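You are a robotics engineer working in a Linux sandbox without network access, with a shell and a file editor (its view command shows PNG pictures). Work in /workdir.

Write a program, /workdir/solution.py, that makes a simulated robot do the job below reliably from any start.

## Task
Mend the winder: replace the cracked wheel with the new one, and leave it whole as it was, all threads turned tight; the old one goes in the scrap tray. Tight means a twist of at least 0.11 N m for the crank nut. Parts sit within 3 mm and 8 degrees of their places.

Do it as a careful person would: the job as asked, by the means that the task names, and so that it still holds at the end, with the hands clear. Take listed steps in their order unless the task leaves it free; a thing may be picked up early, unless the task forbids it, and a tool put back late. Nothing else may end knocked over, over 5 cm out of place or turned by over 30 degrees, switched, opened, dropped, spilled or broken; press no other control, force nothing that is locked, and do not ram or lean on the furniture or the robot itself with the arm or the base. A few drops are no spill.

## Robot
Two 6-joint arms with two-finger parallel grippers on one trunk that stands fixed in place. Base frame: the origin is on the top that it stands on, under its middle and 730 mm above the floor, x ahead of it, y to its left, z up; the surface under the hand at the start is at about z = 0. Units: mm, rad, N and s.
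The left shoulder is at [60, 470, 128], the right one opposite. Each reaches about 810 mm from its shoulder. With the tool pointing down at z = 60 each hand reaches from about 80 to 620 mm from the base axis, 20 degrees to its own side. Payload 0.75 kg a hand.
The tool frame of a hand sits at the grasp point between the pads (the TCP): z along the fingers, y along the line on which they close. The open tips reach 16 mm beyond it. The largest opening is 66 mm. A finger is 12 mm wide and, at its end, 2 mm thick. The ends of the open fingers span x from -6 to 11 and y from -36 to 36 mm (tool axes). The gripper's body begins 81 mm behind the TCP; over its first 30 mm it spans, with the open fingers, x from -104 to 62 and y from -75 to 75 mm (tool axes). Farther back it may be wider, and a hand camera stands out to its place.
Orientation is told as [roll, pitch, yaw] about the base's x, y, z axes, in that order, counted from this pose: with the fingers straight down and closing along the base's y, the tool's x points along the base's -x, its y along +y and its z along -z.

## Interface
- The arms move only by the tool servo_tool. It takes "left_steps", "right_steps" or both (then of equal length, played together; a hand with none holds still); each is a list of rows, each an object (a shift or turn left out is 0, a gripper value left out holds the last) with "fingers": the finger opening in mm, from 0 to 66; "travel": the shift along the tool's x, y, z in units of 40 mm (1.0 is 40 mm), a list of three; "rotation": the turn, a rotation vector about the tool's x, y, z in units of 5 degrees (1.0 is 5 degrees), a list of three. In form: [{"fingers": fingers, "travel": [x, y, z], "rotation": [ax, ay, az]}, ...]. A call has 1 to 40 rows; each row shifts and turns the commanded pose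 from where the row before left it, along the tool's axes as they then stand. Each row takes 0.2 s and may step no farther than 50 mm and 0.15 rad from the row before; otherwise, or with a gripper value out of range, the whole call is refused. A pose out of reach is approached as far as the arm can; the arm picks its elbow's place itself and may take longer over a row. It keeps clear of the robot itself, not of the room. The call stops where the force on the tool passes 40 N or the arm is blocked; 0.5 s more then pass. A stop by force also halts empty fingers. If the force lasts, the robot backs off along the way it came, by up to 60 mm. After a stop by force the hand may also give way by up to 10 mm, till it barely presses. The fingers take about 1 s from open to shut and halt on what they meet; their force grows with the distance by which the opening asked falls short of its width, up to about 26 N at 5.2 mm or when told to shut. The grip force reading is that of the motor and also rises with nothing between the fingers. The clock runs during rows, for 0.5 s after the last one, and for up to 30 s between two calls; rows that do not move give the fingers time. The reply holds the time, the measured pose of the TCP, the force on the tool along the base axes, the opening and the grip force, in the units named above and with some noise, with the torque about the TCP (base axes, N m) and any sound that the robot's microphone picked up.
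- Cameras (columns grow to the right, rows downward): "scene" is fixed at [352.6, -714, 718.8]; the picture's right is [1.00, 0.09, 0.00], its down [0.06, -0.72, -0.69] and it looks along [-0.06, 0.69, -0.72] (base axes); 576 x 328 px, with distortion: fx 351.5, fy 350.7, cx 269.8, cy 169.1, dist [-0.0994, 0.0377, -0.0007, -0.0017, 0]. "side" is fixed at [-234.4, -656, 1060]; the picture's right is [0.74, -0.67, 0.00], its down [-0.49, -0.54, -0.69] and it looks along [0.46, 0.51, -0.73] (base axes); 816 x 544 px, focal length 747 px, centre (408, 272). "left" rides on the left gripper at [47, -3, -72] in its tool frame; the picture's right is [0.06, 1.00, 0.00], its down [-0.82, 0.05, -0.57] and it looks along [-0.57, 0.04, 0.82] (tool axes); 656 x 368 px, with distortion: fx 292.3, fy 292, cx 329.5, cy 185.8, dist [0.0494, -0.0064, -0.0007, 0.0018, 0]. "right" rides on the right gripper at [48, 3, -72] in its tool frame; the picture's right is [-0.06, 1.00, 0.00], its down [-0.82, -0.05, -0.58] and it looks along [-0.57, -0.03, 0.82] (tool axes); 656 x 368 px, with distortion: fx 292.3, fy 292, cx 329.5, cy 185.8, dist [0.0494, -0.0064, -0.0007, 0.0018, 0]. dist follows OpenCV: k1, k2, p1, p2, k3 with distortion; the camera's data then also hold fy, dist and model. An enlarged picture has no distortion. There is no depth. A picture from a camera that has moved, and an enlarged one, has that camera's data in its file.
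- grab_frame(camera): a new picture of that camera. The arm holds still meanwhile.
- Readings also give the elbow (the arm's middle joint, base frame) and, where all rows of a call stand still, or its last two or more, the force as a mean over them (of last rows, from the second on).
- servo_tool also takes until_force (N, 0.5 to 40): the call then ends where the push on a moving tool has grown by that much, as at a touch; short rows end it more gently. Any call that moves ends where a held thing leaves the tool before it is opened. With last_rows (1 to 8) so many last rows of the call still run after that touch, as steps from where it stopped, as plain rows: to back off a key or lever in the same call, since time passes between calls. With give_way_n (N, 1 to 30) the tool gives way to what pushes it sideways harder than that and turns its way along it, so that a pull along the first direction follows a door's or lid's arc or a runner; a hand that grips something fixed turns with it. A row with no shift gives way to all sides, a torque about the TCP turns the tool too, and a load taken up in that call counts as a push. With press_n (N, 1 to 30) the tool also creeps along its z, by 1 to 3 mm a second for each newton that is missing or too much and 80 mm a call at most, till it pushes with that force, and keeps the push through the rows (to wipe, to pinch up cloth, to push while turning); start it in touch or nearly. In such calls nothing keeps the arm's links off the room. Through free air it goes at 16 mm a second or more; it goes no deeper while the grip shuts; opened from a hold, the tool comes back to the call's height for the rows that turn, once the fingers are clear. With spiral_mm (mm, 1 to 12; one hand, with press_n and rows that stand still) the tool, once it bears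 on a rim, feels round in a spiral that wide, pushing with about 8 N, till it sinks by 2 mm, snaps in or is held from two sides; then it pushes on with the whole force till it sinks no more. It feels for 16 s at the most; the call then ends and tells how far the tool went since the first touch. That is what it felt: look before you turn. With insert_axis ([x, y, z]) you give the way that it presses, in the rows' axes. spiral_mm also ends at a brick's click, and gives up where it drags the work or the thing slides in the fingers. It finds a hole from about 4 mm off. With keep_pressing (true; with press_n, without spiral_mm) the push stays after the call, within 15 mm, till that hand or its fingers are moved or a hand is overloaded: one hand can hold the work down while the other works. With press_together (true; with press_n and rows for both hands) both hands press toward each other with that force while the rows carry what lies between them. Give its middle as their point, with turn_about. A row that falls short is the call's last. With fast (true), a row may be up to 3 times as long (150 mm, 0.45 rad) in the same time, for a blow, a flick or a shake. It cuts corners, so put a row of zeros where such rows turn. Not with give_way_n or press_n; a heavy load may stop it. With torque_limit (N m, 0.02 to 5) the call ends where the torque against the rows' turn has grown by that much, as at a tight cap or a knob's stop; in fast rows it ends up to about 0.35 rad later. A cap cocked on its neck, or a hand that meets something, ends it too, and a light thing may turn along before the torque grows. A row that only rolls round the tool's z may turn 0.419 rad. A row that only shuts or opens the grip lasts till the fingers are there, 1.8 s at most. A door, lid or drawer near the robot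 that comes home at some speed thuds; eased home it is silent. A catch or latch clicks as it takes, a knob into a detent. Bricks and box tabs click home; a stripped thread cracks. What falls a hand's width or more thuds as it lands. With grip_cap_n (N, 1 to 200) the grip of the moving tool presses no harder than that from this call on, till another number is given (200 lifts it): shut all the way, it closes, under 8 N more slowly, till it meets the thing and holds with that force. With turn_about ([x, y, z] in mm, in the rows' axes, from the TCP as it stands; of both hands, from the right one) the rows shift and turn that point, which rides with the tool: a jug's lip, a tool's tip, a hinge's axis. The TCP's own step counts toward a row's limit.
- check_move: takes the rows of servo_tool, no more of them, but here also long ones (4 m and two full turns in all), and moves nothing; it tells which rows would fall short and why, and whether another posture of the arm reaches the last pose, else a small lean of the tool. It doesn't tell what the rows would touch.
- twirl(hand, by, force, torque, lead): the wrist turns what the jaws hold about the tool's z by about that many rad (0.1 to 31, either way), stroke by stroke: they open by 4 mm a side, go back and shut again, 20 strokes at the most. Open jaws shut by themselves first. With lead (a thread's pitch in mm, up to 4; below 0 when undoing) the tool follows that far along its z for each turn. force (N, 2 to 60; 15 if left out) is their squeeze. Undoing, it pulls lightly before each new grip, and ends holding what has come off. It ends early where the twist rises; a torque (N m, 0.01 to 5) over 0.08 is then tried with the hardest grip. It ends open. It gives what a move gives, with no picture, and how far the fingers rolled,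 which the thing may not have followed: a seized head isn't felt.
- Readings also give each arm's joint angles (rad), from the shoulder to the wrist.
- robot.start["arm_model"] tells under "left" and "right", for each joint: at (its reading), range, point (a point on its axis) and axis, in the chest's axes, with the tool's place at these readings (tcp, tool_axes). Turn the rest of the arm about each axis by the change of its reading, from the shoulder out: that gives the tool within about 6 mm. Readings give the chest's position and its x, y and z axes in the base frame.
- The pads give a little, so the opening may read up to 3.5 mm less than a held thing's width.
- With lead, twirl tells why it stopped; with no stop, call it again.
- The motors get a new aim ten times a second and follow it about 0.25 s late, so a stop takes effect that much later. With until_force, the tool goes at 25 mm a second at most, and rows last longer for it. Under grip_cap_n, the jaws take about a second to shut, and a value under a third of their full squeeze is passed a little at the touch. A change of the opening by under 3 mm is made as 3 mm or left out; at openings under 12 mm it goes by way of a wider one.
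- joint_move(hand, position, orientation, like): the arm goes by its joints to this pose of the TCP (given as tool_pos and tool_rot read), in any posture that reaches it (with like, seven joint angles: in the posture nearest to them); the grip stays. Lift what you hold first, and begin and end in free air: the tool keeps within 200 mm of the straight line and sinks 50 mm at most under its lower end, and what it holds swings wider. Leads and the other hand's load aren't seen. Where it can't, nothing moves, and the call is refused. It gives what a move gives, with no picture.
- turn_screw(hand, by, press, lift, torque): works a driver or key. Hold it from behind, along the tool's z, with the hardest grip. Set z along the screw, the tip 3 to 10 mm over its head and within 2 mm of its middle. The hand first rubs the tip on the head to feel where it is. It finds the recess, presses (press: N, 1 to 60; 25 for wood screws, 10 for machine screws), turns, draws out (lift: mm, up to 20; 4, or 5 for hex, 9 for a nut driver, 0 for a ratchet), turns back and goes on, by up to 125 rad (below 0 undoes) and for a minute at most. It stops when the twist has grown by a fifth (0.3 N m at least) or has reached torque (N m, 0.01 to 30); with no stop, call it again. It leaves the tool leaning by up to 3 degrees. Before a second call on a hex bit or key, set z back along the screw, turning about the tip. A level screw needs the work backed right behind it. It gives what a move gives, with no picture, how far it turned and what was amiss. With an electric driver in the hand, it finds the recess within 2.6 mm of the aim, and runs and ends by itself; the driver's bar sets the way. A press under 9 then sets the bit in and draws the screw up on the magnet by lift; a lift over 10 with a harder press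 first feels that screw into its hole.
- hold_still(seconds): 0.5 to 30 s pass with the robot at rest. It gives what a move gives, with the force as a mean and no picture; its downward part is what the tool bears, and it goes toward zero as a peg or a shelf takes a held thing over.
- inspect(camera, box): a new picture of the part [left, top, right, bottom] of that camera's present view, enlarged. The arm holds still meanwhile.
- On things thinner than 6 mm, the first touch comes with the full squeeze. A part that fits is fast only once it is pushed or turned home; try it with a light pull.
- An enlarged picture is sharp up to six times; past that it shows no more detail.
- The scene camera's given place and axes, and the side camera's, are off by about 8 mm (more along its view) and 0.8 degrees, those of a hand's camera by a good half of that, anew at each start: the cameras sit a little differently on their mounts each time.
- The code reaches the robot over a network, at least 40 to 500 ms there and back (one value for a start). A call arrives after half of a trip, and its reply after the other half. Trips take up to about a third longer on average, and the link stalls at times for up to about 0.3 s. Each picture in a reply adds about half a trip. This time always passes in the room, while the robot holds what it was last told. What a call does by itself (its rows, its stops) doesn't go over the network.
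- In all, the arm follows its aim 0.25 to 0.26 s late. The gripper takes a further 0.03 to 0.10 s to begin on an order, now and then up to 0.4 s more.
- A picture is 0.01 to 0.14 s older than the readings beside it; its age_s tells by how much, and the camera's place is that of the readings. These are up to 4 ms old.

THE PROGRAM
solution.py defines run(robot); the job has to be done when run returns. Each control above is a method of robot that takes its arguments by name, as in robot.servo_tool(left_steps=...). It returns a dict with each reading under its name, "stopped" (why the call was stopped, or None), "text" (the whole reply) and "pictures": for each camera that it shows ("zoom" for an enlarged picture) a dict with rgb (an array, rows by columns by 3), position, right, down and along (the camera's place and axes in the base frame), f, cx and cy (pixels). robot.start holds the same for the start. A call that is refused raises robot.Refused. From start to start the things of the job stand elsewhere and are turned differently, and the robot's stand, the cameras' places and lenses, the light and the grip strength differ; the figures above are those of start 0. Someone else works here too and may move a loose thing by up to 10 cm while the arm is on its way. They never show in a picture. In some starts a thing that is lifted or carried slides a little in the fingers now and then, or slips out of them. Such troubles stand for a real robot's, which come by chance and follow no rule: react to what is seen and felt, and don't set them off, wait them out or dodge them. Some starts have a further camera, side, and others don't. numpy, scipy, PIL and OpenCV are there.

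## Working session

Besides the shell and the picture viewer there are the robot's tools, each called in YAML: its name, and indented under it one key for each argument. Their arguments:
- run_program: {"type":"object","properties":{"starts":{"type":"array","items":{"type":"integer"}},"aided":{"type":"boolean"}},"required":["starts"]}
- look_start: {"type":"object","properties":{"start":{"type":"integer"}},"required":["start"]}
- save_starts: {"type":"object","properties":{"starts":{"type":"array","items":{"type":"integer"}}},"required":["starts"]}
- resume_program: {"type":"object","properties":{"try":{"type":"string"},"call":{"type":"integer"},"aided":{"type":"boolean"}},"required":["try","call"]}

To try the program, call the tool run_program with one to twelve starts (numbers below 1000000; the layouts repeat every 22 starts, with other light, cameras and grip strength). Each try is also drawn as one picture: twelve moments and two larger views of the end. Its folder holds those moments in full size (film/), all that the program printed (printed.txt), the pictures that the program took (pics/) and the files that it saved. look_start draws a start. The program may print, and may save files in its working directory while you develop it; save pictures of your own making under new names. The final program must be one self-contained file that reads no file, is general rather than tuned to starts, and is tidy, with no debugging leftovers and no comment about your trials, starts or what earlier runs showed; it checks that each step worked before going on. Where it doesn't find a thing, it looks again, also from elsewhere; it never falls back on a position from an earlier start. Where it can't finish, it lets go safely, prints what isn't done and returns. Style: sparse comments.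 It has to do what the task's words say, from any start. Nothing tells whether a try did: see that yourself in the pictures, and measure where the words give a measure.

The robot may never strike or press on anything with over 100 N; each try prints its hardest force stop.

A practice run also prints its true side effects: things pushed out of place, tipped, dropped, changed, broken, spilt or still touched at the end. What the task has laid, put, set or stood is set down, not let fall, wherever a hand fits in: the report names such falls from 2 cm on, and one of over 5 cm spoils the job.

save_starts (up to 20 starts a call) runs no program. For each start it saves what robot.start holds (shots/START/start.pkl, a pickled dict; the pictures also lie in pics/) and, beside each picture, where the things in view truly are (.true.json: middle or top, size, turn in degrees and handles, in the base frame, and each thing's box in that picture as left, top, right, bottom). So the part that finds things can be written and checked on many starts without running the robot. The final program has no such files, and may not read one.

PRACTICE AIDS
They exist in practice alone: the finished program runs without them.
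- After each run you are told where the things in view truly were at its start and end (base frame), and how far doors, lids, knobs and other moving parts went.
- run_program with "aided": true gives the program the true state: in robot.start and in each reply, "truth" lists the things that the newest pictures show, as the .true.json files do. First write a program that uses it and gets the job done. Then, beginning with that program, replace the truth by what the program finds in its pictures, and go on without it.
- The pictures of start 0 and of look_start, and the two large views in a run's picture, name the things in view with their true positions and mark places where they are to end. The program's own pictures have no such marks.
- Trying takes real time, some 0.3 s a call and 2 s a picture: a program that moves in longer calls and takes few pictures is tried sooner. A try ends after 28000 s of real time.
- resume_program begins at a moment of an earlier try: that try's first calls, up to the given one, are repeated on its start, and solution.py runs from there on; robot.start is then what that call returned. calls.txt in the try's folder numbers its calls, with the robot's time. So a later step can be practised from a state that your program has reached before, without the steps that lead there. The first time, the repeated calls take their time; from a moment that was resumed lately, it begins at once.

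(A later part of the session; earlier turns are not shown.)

```bash
cd /workdir && cat src/e_world.py
```

```text
# ---------------------------------------------------------------- what is known

class Thing:
    """`patterns`, turned by `yaws`, find it in a wide view."""

    def __init__(self, name, model, patterns=(), yaws=(0.0,)):
        self.name, self.model, self.patterns, self.yaws = name, model, patterns, yaws
        self.pose = None

    def corners(self):
        return apply(self.pose, self.model.corners())


class Stance:
    """A way for a part to lie. It is gripped over `width`, with its point `pinch` at the tool's point `bite`."""

    def __init__(self, model, width, pinch, bite=(2, 0, 16), frame=EYE):
        self.model, self.width, self.pinch, self.bite, self.frame = model, width, pinch, np.array(bite), frame
        self.skin = model.skin()
        points = grid(*[np.arange(-80, 81, 5.0)] * 2)
        self.sole = np.c_[points, np.zeros(len(points))][surface([(model, EYE)], points) > 0]


def toppled(model, width, pinch, yaw, tip, height):
    """The stance of a part that is turned by `yaw` and then tipped toward +y, with `pinch` over the origin."""
    frame = pose((0, 0, height), turn([-tip, 0, 0]) @ turn([0, 0, yaw])) @ inv(pose(pinch))
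    return Stance(model.moved(frame), width, (0, 0, height), (4.5, 0, 12.5), frame)


class Part(Thing):
    """A thing that is carried about; its first stance is the upright one."""

    def __init__(self, name, seat, stances, patterns=()):
        super().__init__(name, None, patterns)
        self.seat, self.stances = seat, stances
        self.span = 12 + np.ptp(stances[0].sole) / 3
        self.lie(0)

    def lie(self, index):
        self.toppled, self.stance = index, self.stances[index]
        self.model, self.width, self.sole = self.stance.model, self.stance.width, self.stance.sole

    def hold(self, yaw, lean=0.0):
        """The tool's pose in the part's frame; it leans about the line on which the fingers close."""
        return flat(*self.stance.pinch, yaw) @ pose(R=DOWN @ turn([0, lean, 0])) @ pose(-self.stance.bite)

    def righting_hold(self):
        """The hand leans far toward the toppled part's top, and so has room to turn it back by a quarter."""
        return self.hold(-QUARTER, -0.9)


def make_nut():
    return Part("nut", THREAD_END, [Stance(nut_model(), 26, (0, 0, 3.5), (0, 0, 16)),
                                    toppled(nut_model(True, True), 26, (0, 0, 7.5), 0, QUARTER, 12.8),
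                                    toppled(nut_model(False, True), 26, (0, 0, 7.5), 0, np.pi, 6.5)])


def make_crank():
    ways = (QUARTER, 1.76, 11.1), (-QUARTER, 1.76, 11.1), (0, 1.62, 9.2)
    return Part("crank", CRANK_SEAT, [Stance(crank_model(), 32, (0, 8, 2))]
                + [toppled(crank_model(), 17, (0, HANDLE, 34), *way) for way in ways])


def make_wheel(name, colour, patterns):
    return Part(name, WHEEL_SEAT, [Stance(wheel_model(colour), 40, (0, 0, 15.5))], patterns)


class World:
    """A Kalman filter over the poses of the things and the calibration of the arms."""

    def __init__(self, arms, things):
        self.arms, self.things = arms, things
        sizes = [len(CALIBRATION_SPREAD)] * len(arms) + [6] * len(things)
        self.slot = {item: slice(end - size, end) for item, size, end in zip(arms + things, sizes, np.cumsum(sizes))}
        self.cov = np.zeros((sum(sizes), sum(sizes)))
        self.last_posture = {arm: arm.q for arm in arms}
        for arm in arms:
            self.loosen(arm, np.diag(CALIBRATION_SPREAD ** 2))

    def loosen(self, item, cov):
        slot = self.slot[item]
        self.cov[slot, slot][:len(cov), :len(cov)] += cov

    def put(self, thing, T, cov):
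        thing.pose = T
        self.cov[self.slot[thing], :] = self.cov[:, self.slot[thing]] = 0
        self.loosen(thing, cov)

    def placed(self, without=None):
        return [(thing.model, thing.pose) for thing in self.things if thing.pose is not None and thing is not without]

    def scene(self, arm, without=None):
        to_camera = inv(arm.camera())
        held = [] if arm.held in (None, without) else [(arm.held.model, arm.tool() @ arm.grip)]
        return [(model, to_camera @ T) for model, T in self.placed(without) + held]

    def room(self, points, without=None):
        return np.min([model.distance(apply(inv(T), points)) for model, T in self.placed(without)], 0)

    def resting(self, thing, x, y, yaw):
        """The pose in which a part would lie here: on the lowest plane over what is under it."""
        points = apply(flat(x, y, 0, yaw), thing.sole)[:, :2]
        middle = points.mean(0)
        a, b, c = linprog([0, 0, 1], -np.c_[points - middle, np.ones(len(points))],
                          -surface(self.placed(thing), points), bounds=[(-0.6, 0.6)] * 2 + [(0, None)]).x
        return pose((x, y, c + np.dot([a, b], [x, y] - middle)), turn(np.arctan([b, -a, 0])) @ turn([0, 0, yaw]))

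    def expect(self, arm, thing):
        """The thing's pose in the camera, and how that changes with the filter's state."""
        moved = np.linalg.norm(arm.q - self.last_posture[arm])
        self.last_posture[arm] = arm.q
        self.loosen(arm, np.eye(6) * (0.003 * min(moved, 0.7)) ** 2)
        expected = inv(arm.camera()) @ thing.pose
        slope = np.zeros((6, len(self.cov)))
        slope[:, self.slot[thing]] = np.eye(6)
        for i, nudge in enumerate(np.diag(CALIBRATION_SPREAD * 1e-3)):
            nudged = inv(arm.camera(arm.calibration + nudge)) @ thing.pose
            slope[:, self.slot[arm].start + i] = between(expected, nudged) / nudge[i]
        return expected, slope, slope @ self.cov @ slope.T + spread(0.1, 0.1, 0.0005, 0.0005)

    def correct(self, arm, thing, fit):
        for last in (False, True):
            expected, slope, cov = self.expect(arm, thing)
            gain = self.cov @ slope.T @ np.linalg.inv(cov)
            change = gain @ between(expected, fit.pose)
            for each in self.arms:
                each.calibration = each.calibration + change[self.slot[each]]
            for each in self.things:
                if each.pose is not None:
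                    each.pose = each.pose @ twist(change[self.slot[each]])
            if last:
                self.cov -= gain @ (cov - fit.cov) @ gain.T

    def observe(self, arm, view, thing, reach=5, least=0.55, places=(), fewest=20):
        """Fit the thing in the picture, and learn from a good fit."""
        expected, _, cov = self.expect(arm, thing)
        starts = [inv(arm.camera()) @ place for place in places]
        fit = best_fit(view, thing.model, expected, cov, self.scene(arm, thing), reach, starts)
        report(thing.name, fit)  # dev
        if fit.share < least or fit.count < fewest:
            return False
        self.correct(arm, thing, fit)
        say('   ', thing.name, p6(thing.pose), '| tool', p6(arm.tool()))  # dev
        return True

    def observe_held(self, arm, view, cov, reach, least=0.55):
        expected = inv(arm.camera_mount()) @ arm.grip
        fit = best_fit(view, arm.held.model, expected, cov, self.scene(arm, arm.held), reach)
        report('held ' + arm.held.name, fit)  # dev
        if fit.share < least or fit.count < 20:
            return False
        arm.grip = arm.camera_mount() @ fit.pose
        say('    grip', p6(inv(arm.grip)))  # dev
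        return True
```

```bash
cd /workdir && cat src/f_work.py
```

```text
# ---------------------------------------------------------------- looking, moving and handling

ALL_ROUND = np.radians(np.arange(-180, 180, 10))


def leeway(T, across=4):
    """How far a part that is thought to lie like this may differ."""
    on_level_ground = tilt(T) < 0.015 and T[2, 3] < TRAY_FLOOR + 3
    return spread(across, 1, 0.004, 0.1) if on_level_ground else spread(across, 2.5, 0.06, 0.1)


def levelled(T):
    return flat(*T[:3, 3], heading(T)) if tilt(T) < 0.06 else T


def winder_patterns(wheel):
    plate = slab(65, -175, 75, 35)
    faces = {"yellow": [(42, 80, hue_of("yellow", "wood"), disc(50, 75))], None: [],
             "white": [(42, 80, lambda tones: brightness(tones) + off_board(tones), disc(50, 65))]}
    return [(26, 190, hue_of("plate", "yellow", "red"), plate), (26, 190, off_board, plate)] + faces[wheel]


class Workplace:
    def __init__(self, robot):
        self.robot = robot
        self.left, self.right = self.arms = [Arm(robot, "left"), Arm(robot, "right")]
        self.board = Thing("board", board_model())
        self.winder = Thing("winder", winder_model("yellow"), winder_patterns("yellow"), ALL_ROUND)
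        self.tray = Thing("tray", tray_model(), [(34, 150, blueness, slab(81, -81, 81, 0))],
                          np.radians(np.arange(-45, 45, 5)))
        self.nut, self.crank = make_nut(), make_crank()
        self.old_wheel = make_wheel("cracked wheel", "yellow", [(12, 76, hue_of("yellow"), disc(50, 75))])
        self.new_wheel = make_wheel("new wheel", "white", [(12, 76, brightness, disc(50, 75)),
                                                           (10, 60, darkness, rim(50, 57)),
                                                           (8, 80, off_board, disc(50, 80, 10))])
        self.world = World(self.arms, [self.board, self.winder, self.tray, self.nut, self.crank,
                                       self.old_wheel, self.new_wheel])
        self.mounted = [self.old_wheel, self.crank, self.nut]
        self.active = None

    # ------------------------------------------------------------ places and ways

    def on_winder(self, x=0, y=0, z=0, yaw=0):
        return flat(*self.winder.pose[:2, 3], 0, heading(self.winder.pose)) @ flat(x, y, z, yaw)

    def over_axle(self, z, yaw, x=0, y=0):
        return self.on_winder(x, y) @ tool_pose((0, 0, z), yaw)

    def off_axle(self, T):
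        return np.linalg.norm(T[:2, 3] - self.winder.pose[:2, 3])

    def passes_over(self, arm, poses):
        """Whether the hand and its load are well above all that stands under them."""
        tops = np.vstack([apply(T, model.corners()) for model, T in self.world.placed()])
        hand = hand_points(arm.gap)
        if arm.held:
            hand = np.vstack([hand, apply(arm.grip, arm.held.sole[::3])])
        points = np.vstack([apply(T, hand) for T in poses])
        tops = tops[tops[:, 2] + 12 > points[:, 2].min()]
        return points[:, 2].min() > 68 and not ((cdist(points[:, :2], tops[:, :2]) < 28)
                                                & (points[:, 2:] < tops[:, 2] + 12)).any()

    def clear_of(self, arm, T):
        """The pose, raised over what stands there and made reachable."""
        for rise in range(0, 300, 8):
            above = arm.eased(raised(T, rise))
            if self.passes_over(arm, [above]):
                break
        return above

    def move(self, arm, goal):
        """Up, across at the least safe height, and down."""
        here, way = arm.tool(), []
        if np.linalg.norm(here[:2, 3] - goal[:2, 3]) > 10 or abs(between(here, goal)[5]) > 0.2:
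            for height in range(88, 300, 8):
                ends = [T if T[2, 3] > height - 3 else arm.eased(raised(T, height - T[2, 3])) for T in (here, goal)]
                if self.passes_over(arm, ends[:1] + arm.way(*ends, 20)):
                    break
            way = [T for T in ends if T is not here and T is not goal]
        arm.glide(*way, goal, pace=22 if arm.held else 35)

    def rest(self, arm):
        self.move(arm, tool_pose((125, 290 * arm.side, 105), -QUARTER * arm.side))

    def travel(self, arm, goal):
        """One arm works at a time; the other waits at its own side."""
        if self.active not in (None, arm):
            self.rest(self.active)
        self.active = arm
        self.move(arm, goal)

    # ------------------------------------------------------------ looking

    def look(self, arm, thing, **options):
        view = arm.close_up(thing.corners()) if thing in (self.nut, self.crank) else arm.picture()
        return self.world.observe(arm, view, thing, **options)

    def winder_bears(self, wheel):
        self.winder.model, self.winder.patterns = winder_model(wheel), winder_patterns(wheel)

    def winder_moved(self, before):
        for part in self.mounted:
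            if part.pose is not None:
                part.pose = self.winder.pose @ inv(before) @ part.pose

    def look_at_winder(self, arm, slide=2.0):
        before, view = self.winder.pose, arm.picture()
        for doubt in (slide, 8):
            self.world.loosen(self.winder, spread(doubt, 0, 0, doubt / 100))
            if self.world.observe(arm, view, self.winder, 4 + 2 * doubt):
                return self.winder_moved(before)
        raise Trouble("the winder is not where it stood")

    def check_grip(self, arm, turn_doubt=0.03):
        for doubt in (1, 3):
            view = arm.close_up(apply(arm.tool() @ arm.grip, arm.held.model.corners()))
            if self.world.observe_held(arm, view, spread(1.5, 1.5, 0.04, turn_doubt) * doubt ** 2, 3.5 * doubt):
                return view
        raise Trouble(f"the {arm.held.name} is not held as it should be")

    def views(self, arm, thing, height):
        """Pictures round the thing's last place and then all over the arm's side of the table."""
        if arm.gap < 60:
            arm.fingers(66)
        spots = [thing.pose[:2, 3] + shift for shift in ((0, 0), (0, 90), (0, -90), (-90, 0), (60, 0))]
        for x, y in spots + list(grid([210, 360], np.array([0, 150, 300]) * arm.side)):
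            spot = min(x, self.winder.pose[0, 3] + 70), y + 35 * arm.side
            goal = self.clear_of(arm, tool_pose((*spot, height), -QUARTER * arm.side))
            if arm.strain(goal) > 30 or spot[1] * arm.side < -120:
                continue
            self.travel(arm, goal)
            yield arm.picture(), (x, y)
        raise Trouble(f"the {thing.name} was not found")

    def likely_places(self, arm, view, thing, centre, yaws):
        places = match_patterns([(view, arm.camera())], thing.patterns, centre, 170, yaws)
        say('candidates', np.round(places, 2).tolist())  # dev
        return [place[1:] for place in places if place[0] > 0.25]

    def find_winder(self, arm, doubt):
        winder, before = self.winder, self.winder.pose
        self.world.loosen(winder, spread(doubt, 0, 0, doubt / 200))
        for view, centre in self.views(arm, winder, 220):
            near, far = [], []
            for x, y, yaw in self.likely_places(arm, view, winder, centre, heading(before) + winder.yaws):
                place = flat(x, y, before[2, 3], yaw)
                shift = between(before, place)
                (near if np.hypot(*shift[:2]) < 50 and abs(shift[5]) < 0.25 else far).append(place)
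            if self.world.observe(arm, view, winder, 22, 0.62, near):
                return self.winder_moved(before)
            for place in far + near:
                self.world.put(winder, place, spread(20, 0.01, 1e-4, 0.12))
                if self.world.observe(arm, view, winder, 22, 0.62):
                    return self.winder_moved(before)
            winder.pose = before

    def find_tray(self, arm):
        for view, centre in self.views(arm, self.tray, 185):
            for x, y, yaw in self.likely_places(arm, view, self.tray, centre, self.tray.yaws):
                self.tray.pose = flat(x, y, BOARD_TOP, yaw)
                return

    def wheel_sightings(self, arm, view, wheel, centre):
        """For each place where the wheel's pattern is seen, the ways in which it may lie there."""
        eye = arm.camera()[:3, 3]
        for *seen, _ in self.likely_places(arm, view, wheel, centre, wheel.yaws):
            z = 0
            for _ in range(3):
                spot = seen + (eye[:2] - seen) * z / (eye[2] - 12)
                z = np.median(surface(self.world.placed(wheel), wheel.sole[:, :2] + spot))
            lying = self.world.resting(wheel, *spot, 0)
            on_axle = [self.on_winder(z=wheel.seat)] * int(self.off_axle(lying) < 25)
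            yield [(0, T) for T in on_axle + [lying] + [flat(*spot, z)] * int(tilt(lying) > 0.01)]

    def small_sightings(self, arm, view, part, centre):
        """For each place where the part's colours show, the ways in which it may lie there."""
        placed, to_camera = self.world.placed(part), inv(arm.camera())
        gains = colour_gains(view, self.world.scene(arm, part))
        spots = centre + grid(*[np.arange(-170, 171, 5)] * 2)
        spots = np.c_[spots, surface(placed, spots)]
        spots = spots[(spots[:, 0] > 60) & (spots[:, 2] <= STUD_TOP)]
        unexplained = np.max([np.maximum(gains[c], 0) for c in np.unique(part.stance.skin[2])], 0)
        pixels = np.clip(view.project(apply(to_camera, spots + [0, 0, 10])), -9, 9999)
        strength = sample(cv2.GaussianBlur(unexplained, (0, 0), 10), pixels[None])[0]
        for _ in range(3):
            if strength.max() < 0.05:
                return
            near = np.linalg.norm(spots[:, :2] - spots[strength.argmax(), :2], axis=1) < part.span
            strength[near], guesses = 0, []
            for index, stance in enumerate(part.stances):
                def score(poses):
                    return colour_score(view, gains, stance.skin, to_camera @ poses)

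                centred = flat(*-stance.skin[0][:, :2].mean(0))
                poses = np.array([flat(*spot, yaw) @ centred for spot in spots[near] for yaw in ALL_ROUND[::2]])
                T = refine(score, poses[score(poses).argmax()], [3, 3, 0, 0, 0, 0.15])[1]
                ground = surface(placed, apply(T, stance.sole)[:, :2])
                if np.ptp(ground) > 1:
                    guesses.append((*refine(score, T, [4, 4, 5, 0.2, 0.2, 0.1]), index))
                guesses.append((*refine(score, raised(T, np.median(ground) - T[2, 3]), [2, 2, 0, 0, 0, 0.05]), index))
            best = max(guess[0] for guess in guesses)
            say('sighting', [(round(s, 2), i, p6(T)) for s, T, i in guesses if s > best - 0.12])  # dev
            if best > 0.1:
                yield [(index, T) for s, T, index in guesses if s > best - 0.12]

    def recognise(self, arm, part, guesses, across, view=None):
        """Fit a loose part, starting from the guess (stance, pose) that suits the picture best."""
        if part is self.nut:
            guesses = guesses + [(2 - index, T @ flat(yaw=np.pi)) for index, T in guesses]
        if part in (self.nut, self.crank):
            view = arm.close_up(np.vstack([apply(T, part.stances[index].model.corners()) for index, T in guesses]))
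        view, scene = view or arm.picture(), self.world.scene(arm, part)

        def merit(guess):
            index, T = guess
            fit = best_fit(view, part.stances[index].model, inv(arm.camera()) @ T, leeway(T, across), scene, 9)
            say('   guess', index, p6(T), fit.count, round(fit.share, 2))  # dev
            return fit.share * min(fit.count, 50)

        last = part.toppled, part.pose
        index, T = max(guesses, key=merit) if len(guesses) > 1 else guesses[0]
        part.lie(index)
        self.world.put(part, T, leeway(T, across))
        if self.world.observe(arm, view, part, 9, 0.6, fewest=40):
            return True
        part.lie(last[0])
        part.pose = last[1]
        return False

    def find_part(self, arm, part):
        sightings = self.wheel_sightings if part.patterns else self.small_sightings
        for view, centre in self.views(arm, part, 175):
            if any(self.recognise(arm, part, guesses, 8, view) for guesses in sightings(arm, view, part, centre)):
                return

    # ------------------------------------------------------------ handling

    def awkwardness(self, arm, thing, hold):
        """Near zero for a hold that leaves the hand room and does not strain the arm."""
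        T, points = thing.pose @ hold, hand_points(thing.width + 16)
        margin = np.where(points[:, 2] < -70, 25, 10)
        crowding = np.maximum(margin - self.world.room(apply(T, points), thing), 0).sum()
        return crowding + arm.strain(T) + arm.strain(raised(T, 55)) + 10 * tilt(hold)

    def best_hold(self, arm, thing, holds, yaw):
        return min(holds, key=lambda hold: self.awkwardness(arm, thing, hold) + abs(arm.unpack(thing.pose @ hold)[3] - yaw))

    def pick(self, arm, thing, holds, yaw, orient=None):
        """Take a part with one of these holds, looking at it again until it is right under the hand."""
        for _ in range(5):
            above = raised(levelled(thing.pose) @ self.best_hold(arm, thing, holds, yaw), 50)
            arm.fingers(thing.width + 16)
            self.travel(arm, above)
            if not self.recognise(arm, thing, [thing.pose], 4):
                self.find_part(arm, thing)
                continue
            if orient:
                orient(arm)
            goal = levelled(thing.pose) @ self.best_hold(arm, thing, holds, arm.unpack(above)[3])
            shift = between(above, raised(goal, 50))
            if np.linalg.norm(shift[:3]) < 12 and abs(shift[5]) < 0.8:
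                break
        else:
            raise Trouble(f"the {thing.name} does not keep still")
        arm.settle(raised(goal, 18), 1.5, 3)
        arm.settle(goal, 1, 1)
        say('pick', between(goal, arm.tool()))  # dev
        arm.fingers(0)
        if abs(arm.gap - thing.width + 1.5) > 4:
            raise Trouble(f"the fingers missed the {thing.name}")
        self.carry(arm, thing, inv(arm.tool()) @ levelled(thing.pose))
        self.lift(arm)

    def carry(self, arm, thing, grip):
        arm.held, arm.grip, thing.pose = thing, grip, None
        arm.grip[1, 3] = 0
        arm.lag_cov[1:3, 0, 0] += 0.003 ** 2
        if thing in self.mounted:
            self.mounted.remove(thing)

    def lift(self, arm):
        """Straight up, and slowly, until the load is off the stud or the ground."""
        load = arm.tool() @ arm.grip
        rise = 20
        if self.off_axle(load) < 15:
            rise = STUD_TOP + 12 - load[2, 3]
            self.world.loosen(self.winder, spread(2, 0, 0, 0.02))
        if rise > 0:
            arm.glide(raised(arm.tool(), rise), pace=4.5, learn=False)

    def let_go(self, arm):
        thing, arm.held = arm.held, None
        self.world.put(thing, levelled(arm.tool() @ arm.grip), spread(2, 2, 0.03, 0.05))
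        arm.fingers(thing.width + 13)
        arm.lag_cov[1:3, 0, 0] += 0.003 ** 2
        arm.glide(raised(arm.tool(), 50), pace=12)

    def height_over(self, arm, seat):
        return (arm.tool() @ arm.grip)[2, 3] - seat[2, 3]

    def set_down(self, arm, place):
        self.travel(arm, raised(place @ inv(arm.grip), 35))
        self.check_grip(arm)
        goal = place @ inv(arm.grip)
        arm.settle(raised(goal, 8), 3, 2.5)
        for depth in (1.5, 4):
            arm.glide(raised(goal, -depth), pace=3, learn=False)
            if self.height_over(arm, place) < 1 or arm.push() > 5:
                break
        say('set down', p6(arm.tool() @ arm.grip), arm.push())  # dev
        thing = arm.held
        self.let_go(arm)
        thing.pose = self.world.resting(thing, *thing.pose[:2, 3], heading(thing.pose))

    def park(self, arm, spots, other_arm=None):
        """Set the load down at the best of these spots: roomy, level, within reach and near the winder."""
        thing, now = arm.held, arm.tool() @ arm.grip

        def place_at(spot):
            bearing = arm.bearing(flat(*spot))
            roll = wrap(arm.unpack(arm.tool())[3] - bearing)
            yaw = bearing + 2.3 - QUARTER if thing is self.crank else heading(now) + np.clip(roll, -2.3, 2.3) - roll
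            place = flat(*spot, 0, yaw)
            heights = surface(self.world.placed(), apply(place, thing.sole)[:, :2])
            return raised(place, heights.max()), np.ptp(heights)

        def cost(spot):
            place, uneven = place_at(spot)
            ground = apply(flat(*spot, 10, heading(place)), thing.sole)
            room = self.world.room(ground, self.board).min()
            crowding = 0.3 * max(35 - room, 0) + 4 * max(10 - room, 0) + max(16 - self.world.room(ground).min(), 0)
            strain = arm.strain(place @ inv(arm.grip)) + arm.strain(raised(place, 60) @ inv(arm.grip))
            if other_arm:
                strain += 0.3 * other_arm.strain(tool_pose((*spot, 30), 0))
            return 2 * uneven + crowding + strain + 0.02 * self.off_axle(place)

        self.set_down(arm, place_at(min(spots, key=cost))[0])

    def put_aside(self, arm):
        self.park(arm, grid(np.arange(110, 250, 15), np.arange(150, 330, 20) * arm.side))

    def slip_on(self, arm, seat, entry, play):
        """Lower the held part onto its seat; where it catches, lift it and try a little to the side."""
        for shift in np.vstack([np.zeros((2, 2)), ring(play, 5)[0], ring(2 * play, 6)[0]]):
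            goal = seat @ flat(*shift) @ inv(arm.grip)
            arm.settle(raised(goal, entry + 3), play / 2, 1.5, arm.grip[:3, 3])
            height, pushes = self.height_over(arm, seat), 0
            for _ in range(15):
                wanted = max(height - (5 if entry - height < 10 else 9), -1.5)
                pushes += wanted < -1
                arm.glide(raised(goal, wanted), pace=2, learn=False)
                height = self.height_over(arm, seat)
                say('slip', p6(inv(seat) @ arm.tool() @ arm.grip), 'wanted', round(wanted, 1), arm.reply[arm.name + '_force'])  # dev
                if height < 0 or pushes > 1 or (height > wanted + 1.5 and arm.push() > 4):
                    break
            if height < 2.5:
                return
            arm.glide(raised(goal, height + 5), learn=False)
            entry = height
            self.check_grip(arm, 0.002 if arm.held is not self.crank else 0.03)
        raise Trouble(f"the {arm.held.name} does not go on")
```

```bash
cd /workdir && cat src/g_job.py
```

```text
# ---------------------------------------------------------------- the job

PITCH = 1.0
STROKE = 5.0
NUT_HOLD = 20
WANTED_TWIST, LEAST_TWIST = 0.19, 0.14
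ANY_TURN = np.radians(np.arange(-180, 180, 15))
LEANS = np.array([-0.45, -0.3, -0.15, 0, 0.15, 0.3, 0.45])


class Job(Workplace):
    def __init__(self, robot):
        super().__init__(robot)
        self.nut_arm = self.stray = None
        self.calibrated = []
        self.scrapped = self.tight = self.straight = False

    def steps_left(self):
        on, stripped = self.mounted, self.old_wheel not in self.mounted
        steps = [("find the winder", self.survey, bool(self.calibrated)),
                 ("get back the part that fell", self.retrieve, self.stray is None),
                 ("take the nut off", self.undo_nut, stripped or self.nut not in on),
                 ("take the crank off", self.take_off_crank, stripped or self.crank not in on),
                 ("take the cracked wheel off", self.take_old_wheel, stripped),
                 ("put the cracked wheel in the tray", self.scrap_wheel, self.scrapped),
                 ("fit the new wheel", self.fit_wheel, self.new_wheel in on),
                 ("fit the crank", self.fit_crank, stripped and self.crank in on),
                 ("start the nut on its thread", self.start_nut, stripped and self.nut in on),
                 ("tighten the nut", self.tighten_nut, self.tight),
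                 ("set the crank as it stood", self.finish_crank, self.straight)]
        return [(name, step) for name, step, done in steps if not done]

    # ------------------------------------------------------------ finding one's bearings

    def survey(self):
        scene = View(self.robot.start["pictures"]["scene"])
        views = [(scene, scene.told)]
        for arm in self.arms:
            arm.lens.hide_fingers(arm.mount, arm.gap)
            views.append((arm.lens, arm.lens.told))
        for thing, z, half in ((self.winder, 0, 250), (self.tray, BOARD_TOP, 450), (self.new_wheel, BOARD_TOP, 450)):
            _, x, y, yaw = match_patterns(views, thing.patterns, (340, 50), half, thing.yaws, 5, 1)[0]
            say('start', thing.name, _, x, y, yaw)  # dev
            self.world.put(thing, flat(x, y, z, yaw), spread(20, 0.01, 1e-4, 0.12))
        self.dress()
        for arm in self.arms:
            self.rest(arm)
            arm.find_mount()
        self.nut_arm = min(self.arms, key=lambda arm: arm.stretch(self.over_axle(90, 0)))
        self.calibrate(self.nut_arm)
        self.dress()

    def dress(self):
        self.world.put(self.board, self.on_winder(), spread(0, 0, 0, 0))
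        self.crank.pose, self.nut.pose = self.on_winder(z=CRANK_SEAT), self.on_winder(z=NUT_SEAT)

    def calibrate(self, arm):
        """Look at the winder from two sides."""
        if arm not in self.calibrated:
            self.find_winder(arm, 2)
            arm.glide(arm.eased(self.over_axle(160, 0, x=-25)))
            self.look_at_winder(arm, 0)
            self.calibrated.append(arm)

    def mount(self, thing):
        self.mounted.append(thing)
        if thing is self.new_wheel:
            self.winder_bears("white")
            thing.pose = None

    def is_seated(self, arm, thing):
        """Look whether the part that was just let go of sits down on the axle."""
        self.world.put(thing, thing.pose, spread(2, 4, 0.04, 0.1))
        if self.look(arm, thing, least=0.45):
            return self.off_axle(thing.pose) < 8 and thing.pose[2, 3] < thing.seat + 3 and tilt(thing.pose) < 0.1
        return False

    # ------------------------------------------------------------ the nut

    def nut_grip(self, arm, T, roll):
        """The tool on the axis of a nut at T, with the wrist at this roll."""
        return tool_pose(T[:3, 3] + [0, 0, NUT_HOLD], arm.bearing(T) + roll)

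    def reach_for_nut(self, arm, roll):
        arm.fingers(34)
        self.travel(arm, arm.eased(self.over_axle(135, -QUARTER * arm.side)))
        self.look_at_winder(arm)
        height = self.nut.pose[2, 3]
        self.world.put(self.nut, self.on_winder(z=height), spread(0.5, 0.3 + 0.5 * (height > 70), 0.002, 0.002))
        arm.glide(self.over_axle(height + NUT_HOLD + 19, -QUARTER * arm.side))
        arm.roll(roll - arm.rolled())
        arm.settle(raised(self.nut_grip(arm, self.nut.pose, roll), 14), 1.5, 3)
        arm.settle(raised(self.nut_grip(arm, self.nut.pose, roll), 1.5), 1.5, 2)

    def regrip_nut(self, arm, roll):
        arm.roll(roll - arm.rolled(), opening=32)
        self.world.loosen(self.nut, spread(1.5, 0.3, 0, 0))
        if not (self.look(arm, self.nut, reach=2.5) or self.look(arm, self.nut, reach=6)):
            self.stray = self.nut
            raise Trouble("the nut is not on the stud")
        arm.settle(self.nut_grip(arm, self.nut.pose, roll), 1.1, 2.2)
        say('grip', p6(inv(self.nut.pose) @ arm.tool()))  # dev
        arm.fingers(18)
        if abs(arm.gap - 24.5) > 3:
            raise Trouble("the fingers missed the nut")

    def turn_nut(self, arm, angle):
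        rise = PITCH * angle / (2 * np.pi)
        arm.roll(angle, rise)
        self.nut.pose = raised(self.nut.pose, rise)

    def nut_is_free(self, arm):
        before = arm.tool()
        for pull in (2.5, 4):
            start = arm.tool()
            arm.glide(raised(start, pull), learn=False)
            say('pull', round(arm.tool()[2, 3] - start[2, 3], 1), arm.reply[arm.name + '_force'])  # dev
            if arm.tool()[2, 3] - start[2, 3] < pull / 2 and arm.push() < -5:
                arm.glide(before, learn=False)
                return False
        return True

    def carry_nut(self, arm, depth):
        self.carry(arm, self.nut, pose((0, 0, depth), DOWN))
        arm.fingers(0)

    def leave_nut(self, arm, height):
        arm.held = None
        self.world.put(self.nut, self.on_winder(z=height), spread(1, 0.4, 0.002, 0.002))
        self.mount(self.nut)

    def undo_nut(self):
        arm = self.nut_arm
        self.reach_for_nut(arm, -STROKE / 2)
        for _ in range(14):
            self.regrip_nut(arm, -STROKE / 2)
            self.turn_nut(arm, STROKE)
            depth = (inv(arm.tool()) @ self.nut.pose)[2, 3]
            if self.nut.pose[2, 3] > THREAD_END - 0.35 and self.nut_is_free(arm):
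                break
        else:
            raise Trouble("the nut does not come off")
        self.carry_nut(arm, depth)
        self.lift(arm)
        self.put_aside(arm)

    def start_nut(self):
        arm, nut = self.nut_arm, self.nut
        yaw = -QUARTER * arm.side
        self.pick(arm, nut, [nut.hold(a) for a in ANY_TURN], yaw)
        self.travel(arm, arm.eased(self.over_axle(125, yaw, x=-20)))
        self.look_at_winder(arm)
        arm.glide(self.over_axle(106, yaw))
        arm.roll(STROKE / 2 - arm.rolled())
        self.check_grip(arm, 0.002)
        if tilt(arm.grip) > 0.08 or arm.grip[2, 3] > 26:
            raise Trouble("the nut is askew in the fingers")
        arm.grip = pose(arm.grip[:3, 3], DOWN)
        for _ in range(3):
            seat = self.on_winder(z=THREAD_END)
            self.slip_on(arm, flat(*seat[:3, 3], arm.bearing(seat) + STROKE / 2), STUD_TOP - THREAD_END, 1.2)
            if np.hypot(*arm.grip[:2, 3]) > 1.5:
                self.leave_nut(arm, THREAD_END)
                self.regrip_nut(arm, STROKE / 2)
                self.carry_nut(arm, (inv(arm.tool()) @ nut.pose)[2, 3])
                arm.glide(raised(arm.tool(), -1.5), learn=False)
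            arm.roll(-STROKE, -PITCH * STROKE / (2 * np.pi))
            if not self.nut_is_free(arm):
                return self.leave_nut(arm, THREAD_END - 0.8)
            arm.roll(STROKE)
            self.check_grip(arm, 0.002)
        raise Trouble("the thread does not take")

    def steady_twist(self, arm):
        readings = [arm.twist_felt()]
        for _ in range(2):
            arm.servo([{}])
            readings.append(arm.twist_felt())
        return np.mean(readings)

    def creep_tight(self, arm, friction):
        """Turn on in small steps for the rest of the stroke; gives the greatest twist that was borne."""
        best, loaded, small_steps = 0, 0, 2
        while arm.rolled() > -STROKE / 2 and best < WANTED_TWIST and loaded < 1.2:
            step, gap = 0.07 if small_steps > 0 else 0.22, arm.gap
            self.turn_nut(arm, -step)
            twist = arm.twist_felt() - friction
            if twist > LEAST_TWIST:
                twist = self.steady_twist(arm) - friction
            best, loaded = max(best, twist), loaded + step * (best > 0.08)
            small_steps = 6 if twist > 0.06 or abs(arm.gap - gap) > 0.25 else small_steps - 1
            say('twist', round(arm.rolled(), 2), round(twist, 3), arm.gap)  # dev
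        return best

    def tighten_nut(self):
        arm = self.nut_arm
        if self.active is not arm or self.off_axle(arm.tool()) > 8 or arm.tool()[2, 3] > THREAD_END + NUT_HOLD + 5:
            self.reach_for_nut(arm, STROKE / 2)
        idle, borne = [], [0]
        for _ in range(14):
            self.regrip_nut(arm, STROKE / 2)
            free_run = (self.nut.pose[2, 3] - NUT_SEAT - 0.45) / PITCH * 2 * np.pi
            if free_run > 0.5:
                self.turn_nut(arm, -min(free_run, STROKE))
                idle.append(arm.twist_felt())
            if free_run < STROKE - 0.5:
                borne.append(self.creep_tight(arm, np.median(idle) if idle else 0.07))
                if borne[-1] > WANTED_TWIST or min(borne[-2:]) > LEAST_TWIST:
                    break
        else:
            raise Trouble("the nut does not get tight")
        say('friction', np.round(idle, 2))  # dev
        arm.roll(-arm.rolled(), opening=32)
        self.world.loosen(self.nut, spread(1.5, 0.5, 0, 0))
        if not self.look(arm, self.nut, reach=3) or self.nut.pose[2, 3] > NUT_SEAT + 1.5:
            raise Trouble("the nut is not down on the crank")
        self.tight = True
        arm.glide(arm.eased(raised(arm.tool(), 50)), pace=12)

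    # ------------------------------------------------------------ crank and wheels

    def lean_at_axle(self, thing):
        """The lean with which the left hand, its camera toward the spindle, works at the axle."""
        return min(np.arange(0, 0.4, 0.03), key=lambda lean: lean + max(
            self.left.stretch(self.on_winder(z=STUD_TOP + 5) @ thing.hold(QUARTER, lean)), EASY_REACH))

    def crank_turn(self, arm):
        """How far the crank stands turned on the axle."""
        arm.fingers(66)
        self.travel(arm, arm.eased(self.over_axle(180, 0, x=-20)))
        self.look_at_winder(arm)
        seat = self.on_winder(z=CRANK_SEAT)
        self.world.put(self.crank, seat, spread(1, 1, 0.01, 3))
        view = arm.close_up(apply(seat, grid([-62, 62], [-62, 62], [0, 30])))
        places = [seat @ flat(yaw=yaw) for yaw in sorted(ALL_ROUND, key=abs)]
        if not self.world.observe(arm, view, self.crank, 6, 0.55, places):
            raise Trouble("the crank cannot be made out on the axle")
        return between(seat, self.crank.pose)[5]

    def straighten_crank(self, tolerance):
        """It turns freely with its wheel; lead it back by the handle, which has play between the fingers."""
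        arm = self.left
        for _ in range(4):
            turned = self.crank_turn(self.active)
            if abs(turned) < tolerance:
                return
            if self.active is not arm:
                turned = self.crank_turn(arm)
            way = [self.on_winder(yaw=yaw) @ tool_pose((0, HANDLE, 112), -QUARTER)
                   for yaw in np.linspace(turned, -0.025 * np.sign(turned), int(abs(turned) / 0.12) + 2)]
            arm.fingers(36)
            self.travel(arm, arm.eased(raised(way[0], 25)))
            arm.settle(arm.eased(way[0]), 2, 3)
            arm.fingers(20)
            arm.glide(*map(arm.eased, way[1:]), pace=7, learn=False)
            arm.settle(arm.eased(way[-1]), 1, 3)
            arm.fingers(36)
            arm.glide(arm.eased(raised(arm.tool(), 30)), pace=12)
        raise Trouble("the crank does not stay as it stood")

    def finish_crank(self):
        self.straighten_crank(0.07)
        self.straight = True

    def take_off_crank(self):
        arm, crank = self.left, self.crank
        self.calibrate(arm)
        self.straighten_crank(0.15)
        hold = crank.hold(QUARTER, self.lean_at_axle(crank))
        self.pick(arm, crank, [hold], QUARTER)
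        self.put_aside(arm)

    def take_old_wheel(self):
        """Get it into the right hand, which alone reaches the tray; if need be, the left one sets it down in between."""
        wheel = self.old_wheel
        holds = [wheel.hold(*h) for h in grid(ANY_TURN, LEANS)]
        if wheel in self.mounted:
            self.winder_bears(None)
            wheel.pose = self.on_winder(z=WHEEL_SEAT)
        if wheel.pose[1, 3] > 20 and min(self.awkwardness(self.right, wheel, hold) for hold in holds) > 20:
            self.pick(self.left, wheel, holds, QUARTER if wheel in self.mounted else -QUARTER)
            self.park(self.left, grid(np.arange(180, 230, 4), [-20, 0, 20]), self.right)
        if wheel in self.mounted:
            self.calibrate(self.right)
        self.find_tray(self.right)
        if wheel not in self.mounted:
            self.find_part(self.right, wheel)
        self.pick(self.right, wheel, holds, 0)

    def check_tray(self, arm, yaw):
        """Look past the held wheel, from over the tray and from beside it, until the tray is where it is thought to be."""
        tray = self.tray
        for _ in range(4):
            views = []
            for shift in ((0, 0), (-55, -55)):
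                self.travel(arm, flat(*(tray.pose[:2, 3] + shift), TRAY_FLOOR + 50, yaw) @ inv(arm.grip))
                view = arm.picture()
                view.hide(apply(inv(arm.camera_mount()) @ arm.grip, np.c_[ring(57, 24)[0], np.full(24, 8)]))
                views.append((view, arm.camera()))
            near, far = [match_patterns(views, tray.patterns, tray.pose[:2, 3], reach, tray.yaws)[0] for reach in (12, 160)]
            say('tray', np.round(near, 3), np.round(far, 3), p6(tray.pose))  # dev
            if far[0] < 0.04:
                break
            score, x, y, turned = near if near[0] > far[0] - 0.025 else far
            tray.pose = flat(x, y, BOARD_TOP, turned)
            if score == near[0]:
                return
        raise Trouble("the tray is not where it stood")

    def scrap_wheel(self):
        arm, wheel = self.right, self.old_wheel
        if arm.held is None:
            self.take_old_wheel()
        yaw = heading(tool_pose((0, 0, 0), 0) @ arm.grip)
        for y in (-60, -240):
            spot = self.on_winder(-130, y)[:2, 3]
            if arm.tool()[1, 3] > spot[1] + 30:
                self.travel(arm, self.clear_of(arm, flat(*spot, 0, yaw) @ inv(arm.grip)))
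        self.check_tray(arm, yaw)
        self.set_down(arm, flat(*self.tray.pose[:2, 3], TRAY_FLOOR, yaw))
        self.world.put(wheel, wheel.pose, spread(4, 3, 0.04, 0.1))
        if not (self.look(arm, wheel, reach=8) and wheel.pose[2, 3] < TRAY_FLOOR + 6 and tilt(wheel.pose) < 0.1):
            self.stray = wheel
            raise Trouble("the cracked wheel does not lie flat in the tray")
        self.scrapped = True

    def boss_turn(self, arm, wheel):
        view = arm.close_up(apply(wheel, grid([-16, 16], [-16, 16], [38])))
        if self.new_wheel.pose is not None:
            self.world.observe(arm, view, self.new_wheel, 3, 0.4)
            wheel = self.new_wheel.pose
        yaw, clarity = boss_yaw(view, inv(arm.camera()) @ wheel)
        say('boss', np.degrees(yaw), clarity)  # dev
        if clarity < 1.3:
            raise Trouble("the wheel's square boss cannot be made out")
        return yaw

    def square_up(self, arm):
        """Turn the new wheel's frame to its square boss."""
        yaw = self.boss_turn(arm, self.new_wheel.pose)
        self.new_wheel.pose = self.new_wheel.pose @ flat(yaw=yaw)

    def fit_wheel(self):
        arm, wheel = self.left, self.new_wheel
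        self.find_part(arm, wheel)
        lean = self.lean_at_axle(wheel)
        self.pick(arm, wheel, [wheel.hold(k * QUARTER, lean) for k in range(4)], QUARTER / 2, self.square_up)
        arm.grip = arm.grip @ flat(yaw=QUARTER * round((-QUARTER - heading(pose(R=DOWN) @ arm.grip)) / QUARTER))
        self.travel(arm, self.clear_of(arm, self.on_winder(-100, 0, STUD_TOP + 12) @ inv(arm.grip)))
        self.look_at_winder(arm, 3)
        arm.glide(self.on_winder(z=STUD_TOP + 12) @ inv(arm.grip), pace=18)
        self.check_grip(arm, 0.002)
        self.slip_on(arm, self.on_winder(z=WHEEL_SEAT), STUD_TOP - WHEEL_SEAT, 1.2)
        self.let_go(arm)
        if not self.is_seated(arm, wheel):
            self.stray = wheel
            raise Trouble("the new wheel is not down on its seat")
        self.mount(wheel)

    def fit_crank(self):
        arm, crank = self.left, self.crank
        self.travel(arm, self.on_winder(z=WHEEL_SEAT + 50) @ self.new_wheel.hold(QUARTER, self.lean_at_axle(crank)))
        self.look_at_winder(arm, 3)
        boss = wrap(self.boss_turn(arm, self.on_winder(z=WHEEL_SEAT)) + 0.5, QUARTER) - 0.5
        self.pick(arm, crank, [crank.hold(QUARTER, self.lean_at_axle(crank))], QUARTER)
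        self.travel(arm, self.on_winder(0, 25, STUD_TOP + 15) @ inv(arm.grip))
        self.look_at_winder(arm)
        self.check_grip(arm)
        seat = self.on_winder(z=CRANK_SEAT, yaw=boss)
        arm.glide(raised(seat, STUD_TOP + 8 - CRANK_SEAT) @ inv(arm.grip))
        arm.settle(raised(seat, STUD_TOP + 5 - CRANK_SEAT) @ inv(arm.grip), 2, 3)
        self.slip_on(arm, seat, BOSS_TOP - CRANK_SEAT, 0.8)
        if abs(boss) > 0.03:
            arm.glide(self.on_winder(z=CRANK_SEAT + 1) @ inv(arm.grip), learn=False)
        self.let_go(arm)
        if not self.is_seated(arm, crank) or abs(between(self.on_winder(), crank.pose)[5]) > 0.1:
            self.stray = crank
            raise Trouble("the crank does not sit on the boss as it did")
        self.mount(crank)

    # ------------------------------------------------------------ mishaps

    def let_go_safely(self):
        """Put down what is held and bring the hand up."""
        arm = self.active
        if arm is None:
            return
        if arm.held and arm.holds(arm.held):
            try:
                self.lift(arm)
                self.put_aside(arm)
            except Trouble:
                if arm.held and arm.holds(arm.held):
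                    raise
        if arm.held:
            self.stray, arm.held = arm.held, None
            fall = arm.tool() @ arm.grip
            self.stray.pose = flat(*fall[:2, 3], 0, heading(fall))
        elif arm.gap < 45:
            arm.fingers(arm.gap + 9)
        arm.glide(self.clear_of(arm, arm.tool()), pace=12)

    def recover(self):
        self.let_go_safely()
        if self.active in self.calibrated and not self.stray:
            self.find_winder(self.active, 8)

    def retrieve(self):
        """Find the part that fell, and move it if it is in the way."""
        arm, thing = self.active, self.stray
        if thing in self.mounted:
            self.mounted.remove(thing)
        self.find_part(arm, thing)
        lies_free = (tilt(thing.pose) < 0.12 and thing.pose[2, 3] < BOARD_TOP + 2.5
                     and self.world.room(apply(raised(thing.pose, 24), thing.sole), thing).min() > 15)
        if thing is self.nut and self.off_axle(thing.pose) < 5:
            self.mount(thing)
        elif thing in (self.nut, self.crank) or not lies_free:
            turns = [QUARTER, -QUARTER] if thing is self.crank else ANY_TURN
            self.pick(arm, thing, [thing.hold(*h) for h in grid(turns, LEANS)], -QUARTER * arm.side)
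            self.put_aside(arm)
        self.stray = None

    def work(self):
        failures = Counter()
        while self.steps_left() and max(failures.values(), default=0) < 5:
            name, step = self.steps_left()[0]
            say('=====', name)  # dev
            try:
                step()
            except (Trouble, self.robot.Refused) as trouble:
                print(f"Could not {name} at this go: {trouble}.")
                failures[name] += 1
                try:
                    self.recover()
                except (Trouble, self.robot.Refused) as trouble:
                    print(f"Could not recover: {trouble}.")
        try:
            self.let_go_safely()
            for arm in self.arms:
                self.rest(arm)
        except (Trouble, self.robot.Refused) as trouble:
            print(f"Could not bring the hands to rest: {trouble}.")
        left = [name for name, _ in self.steps_left()]
        print("Not done: " + "; ".join(left) + "." if left else "The winder is mended.")


def run(robot):
    Job(robot).work()
```

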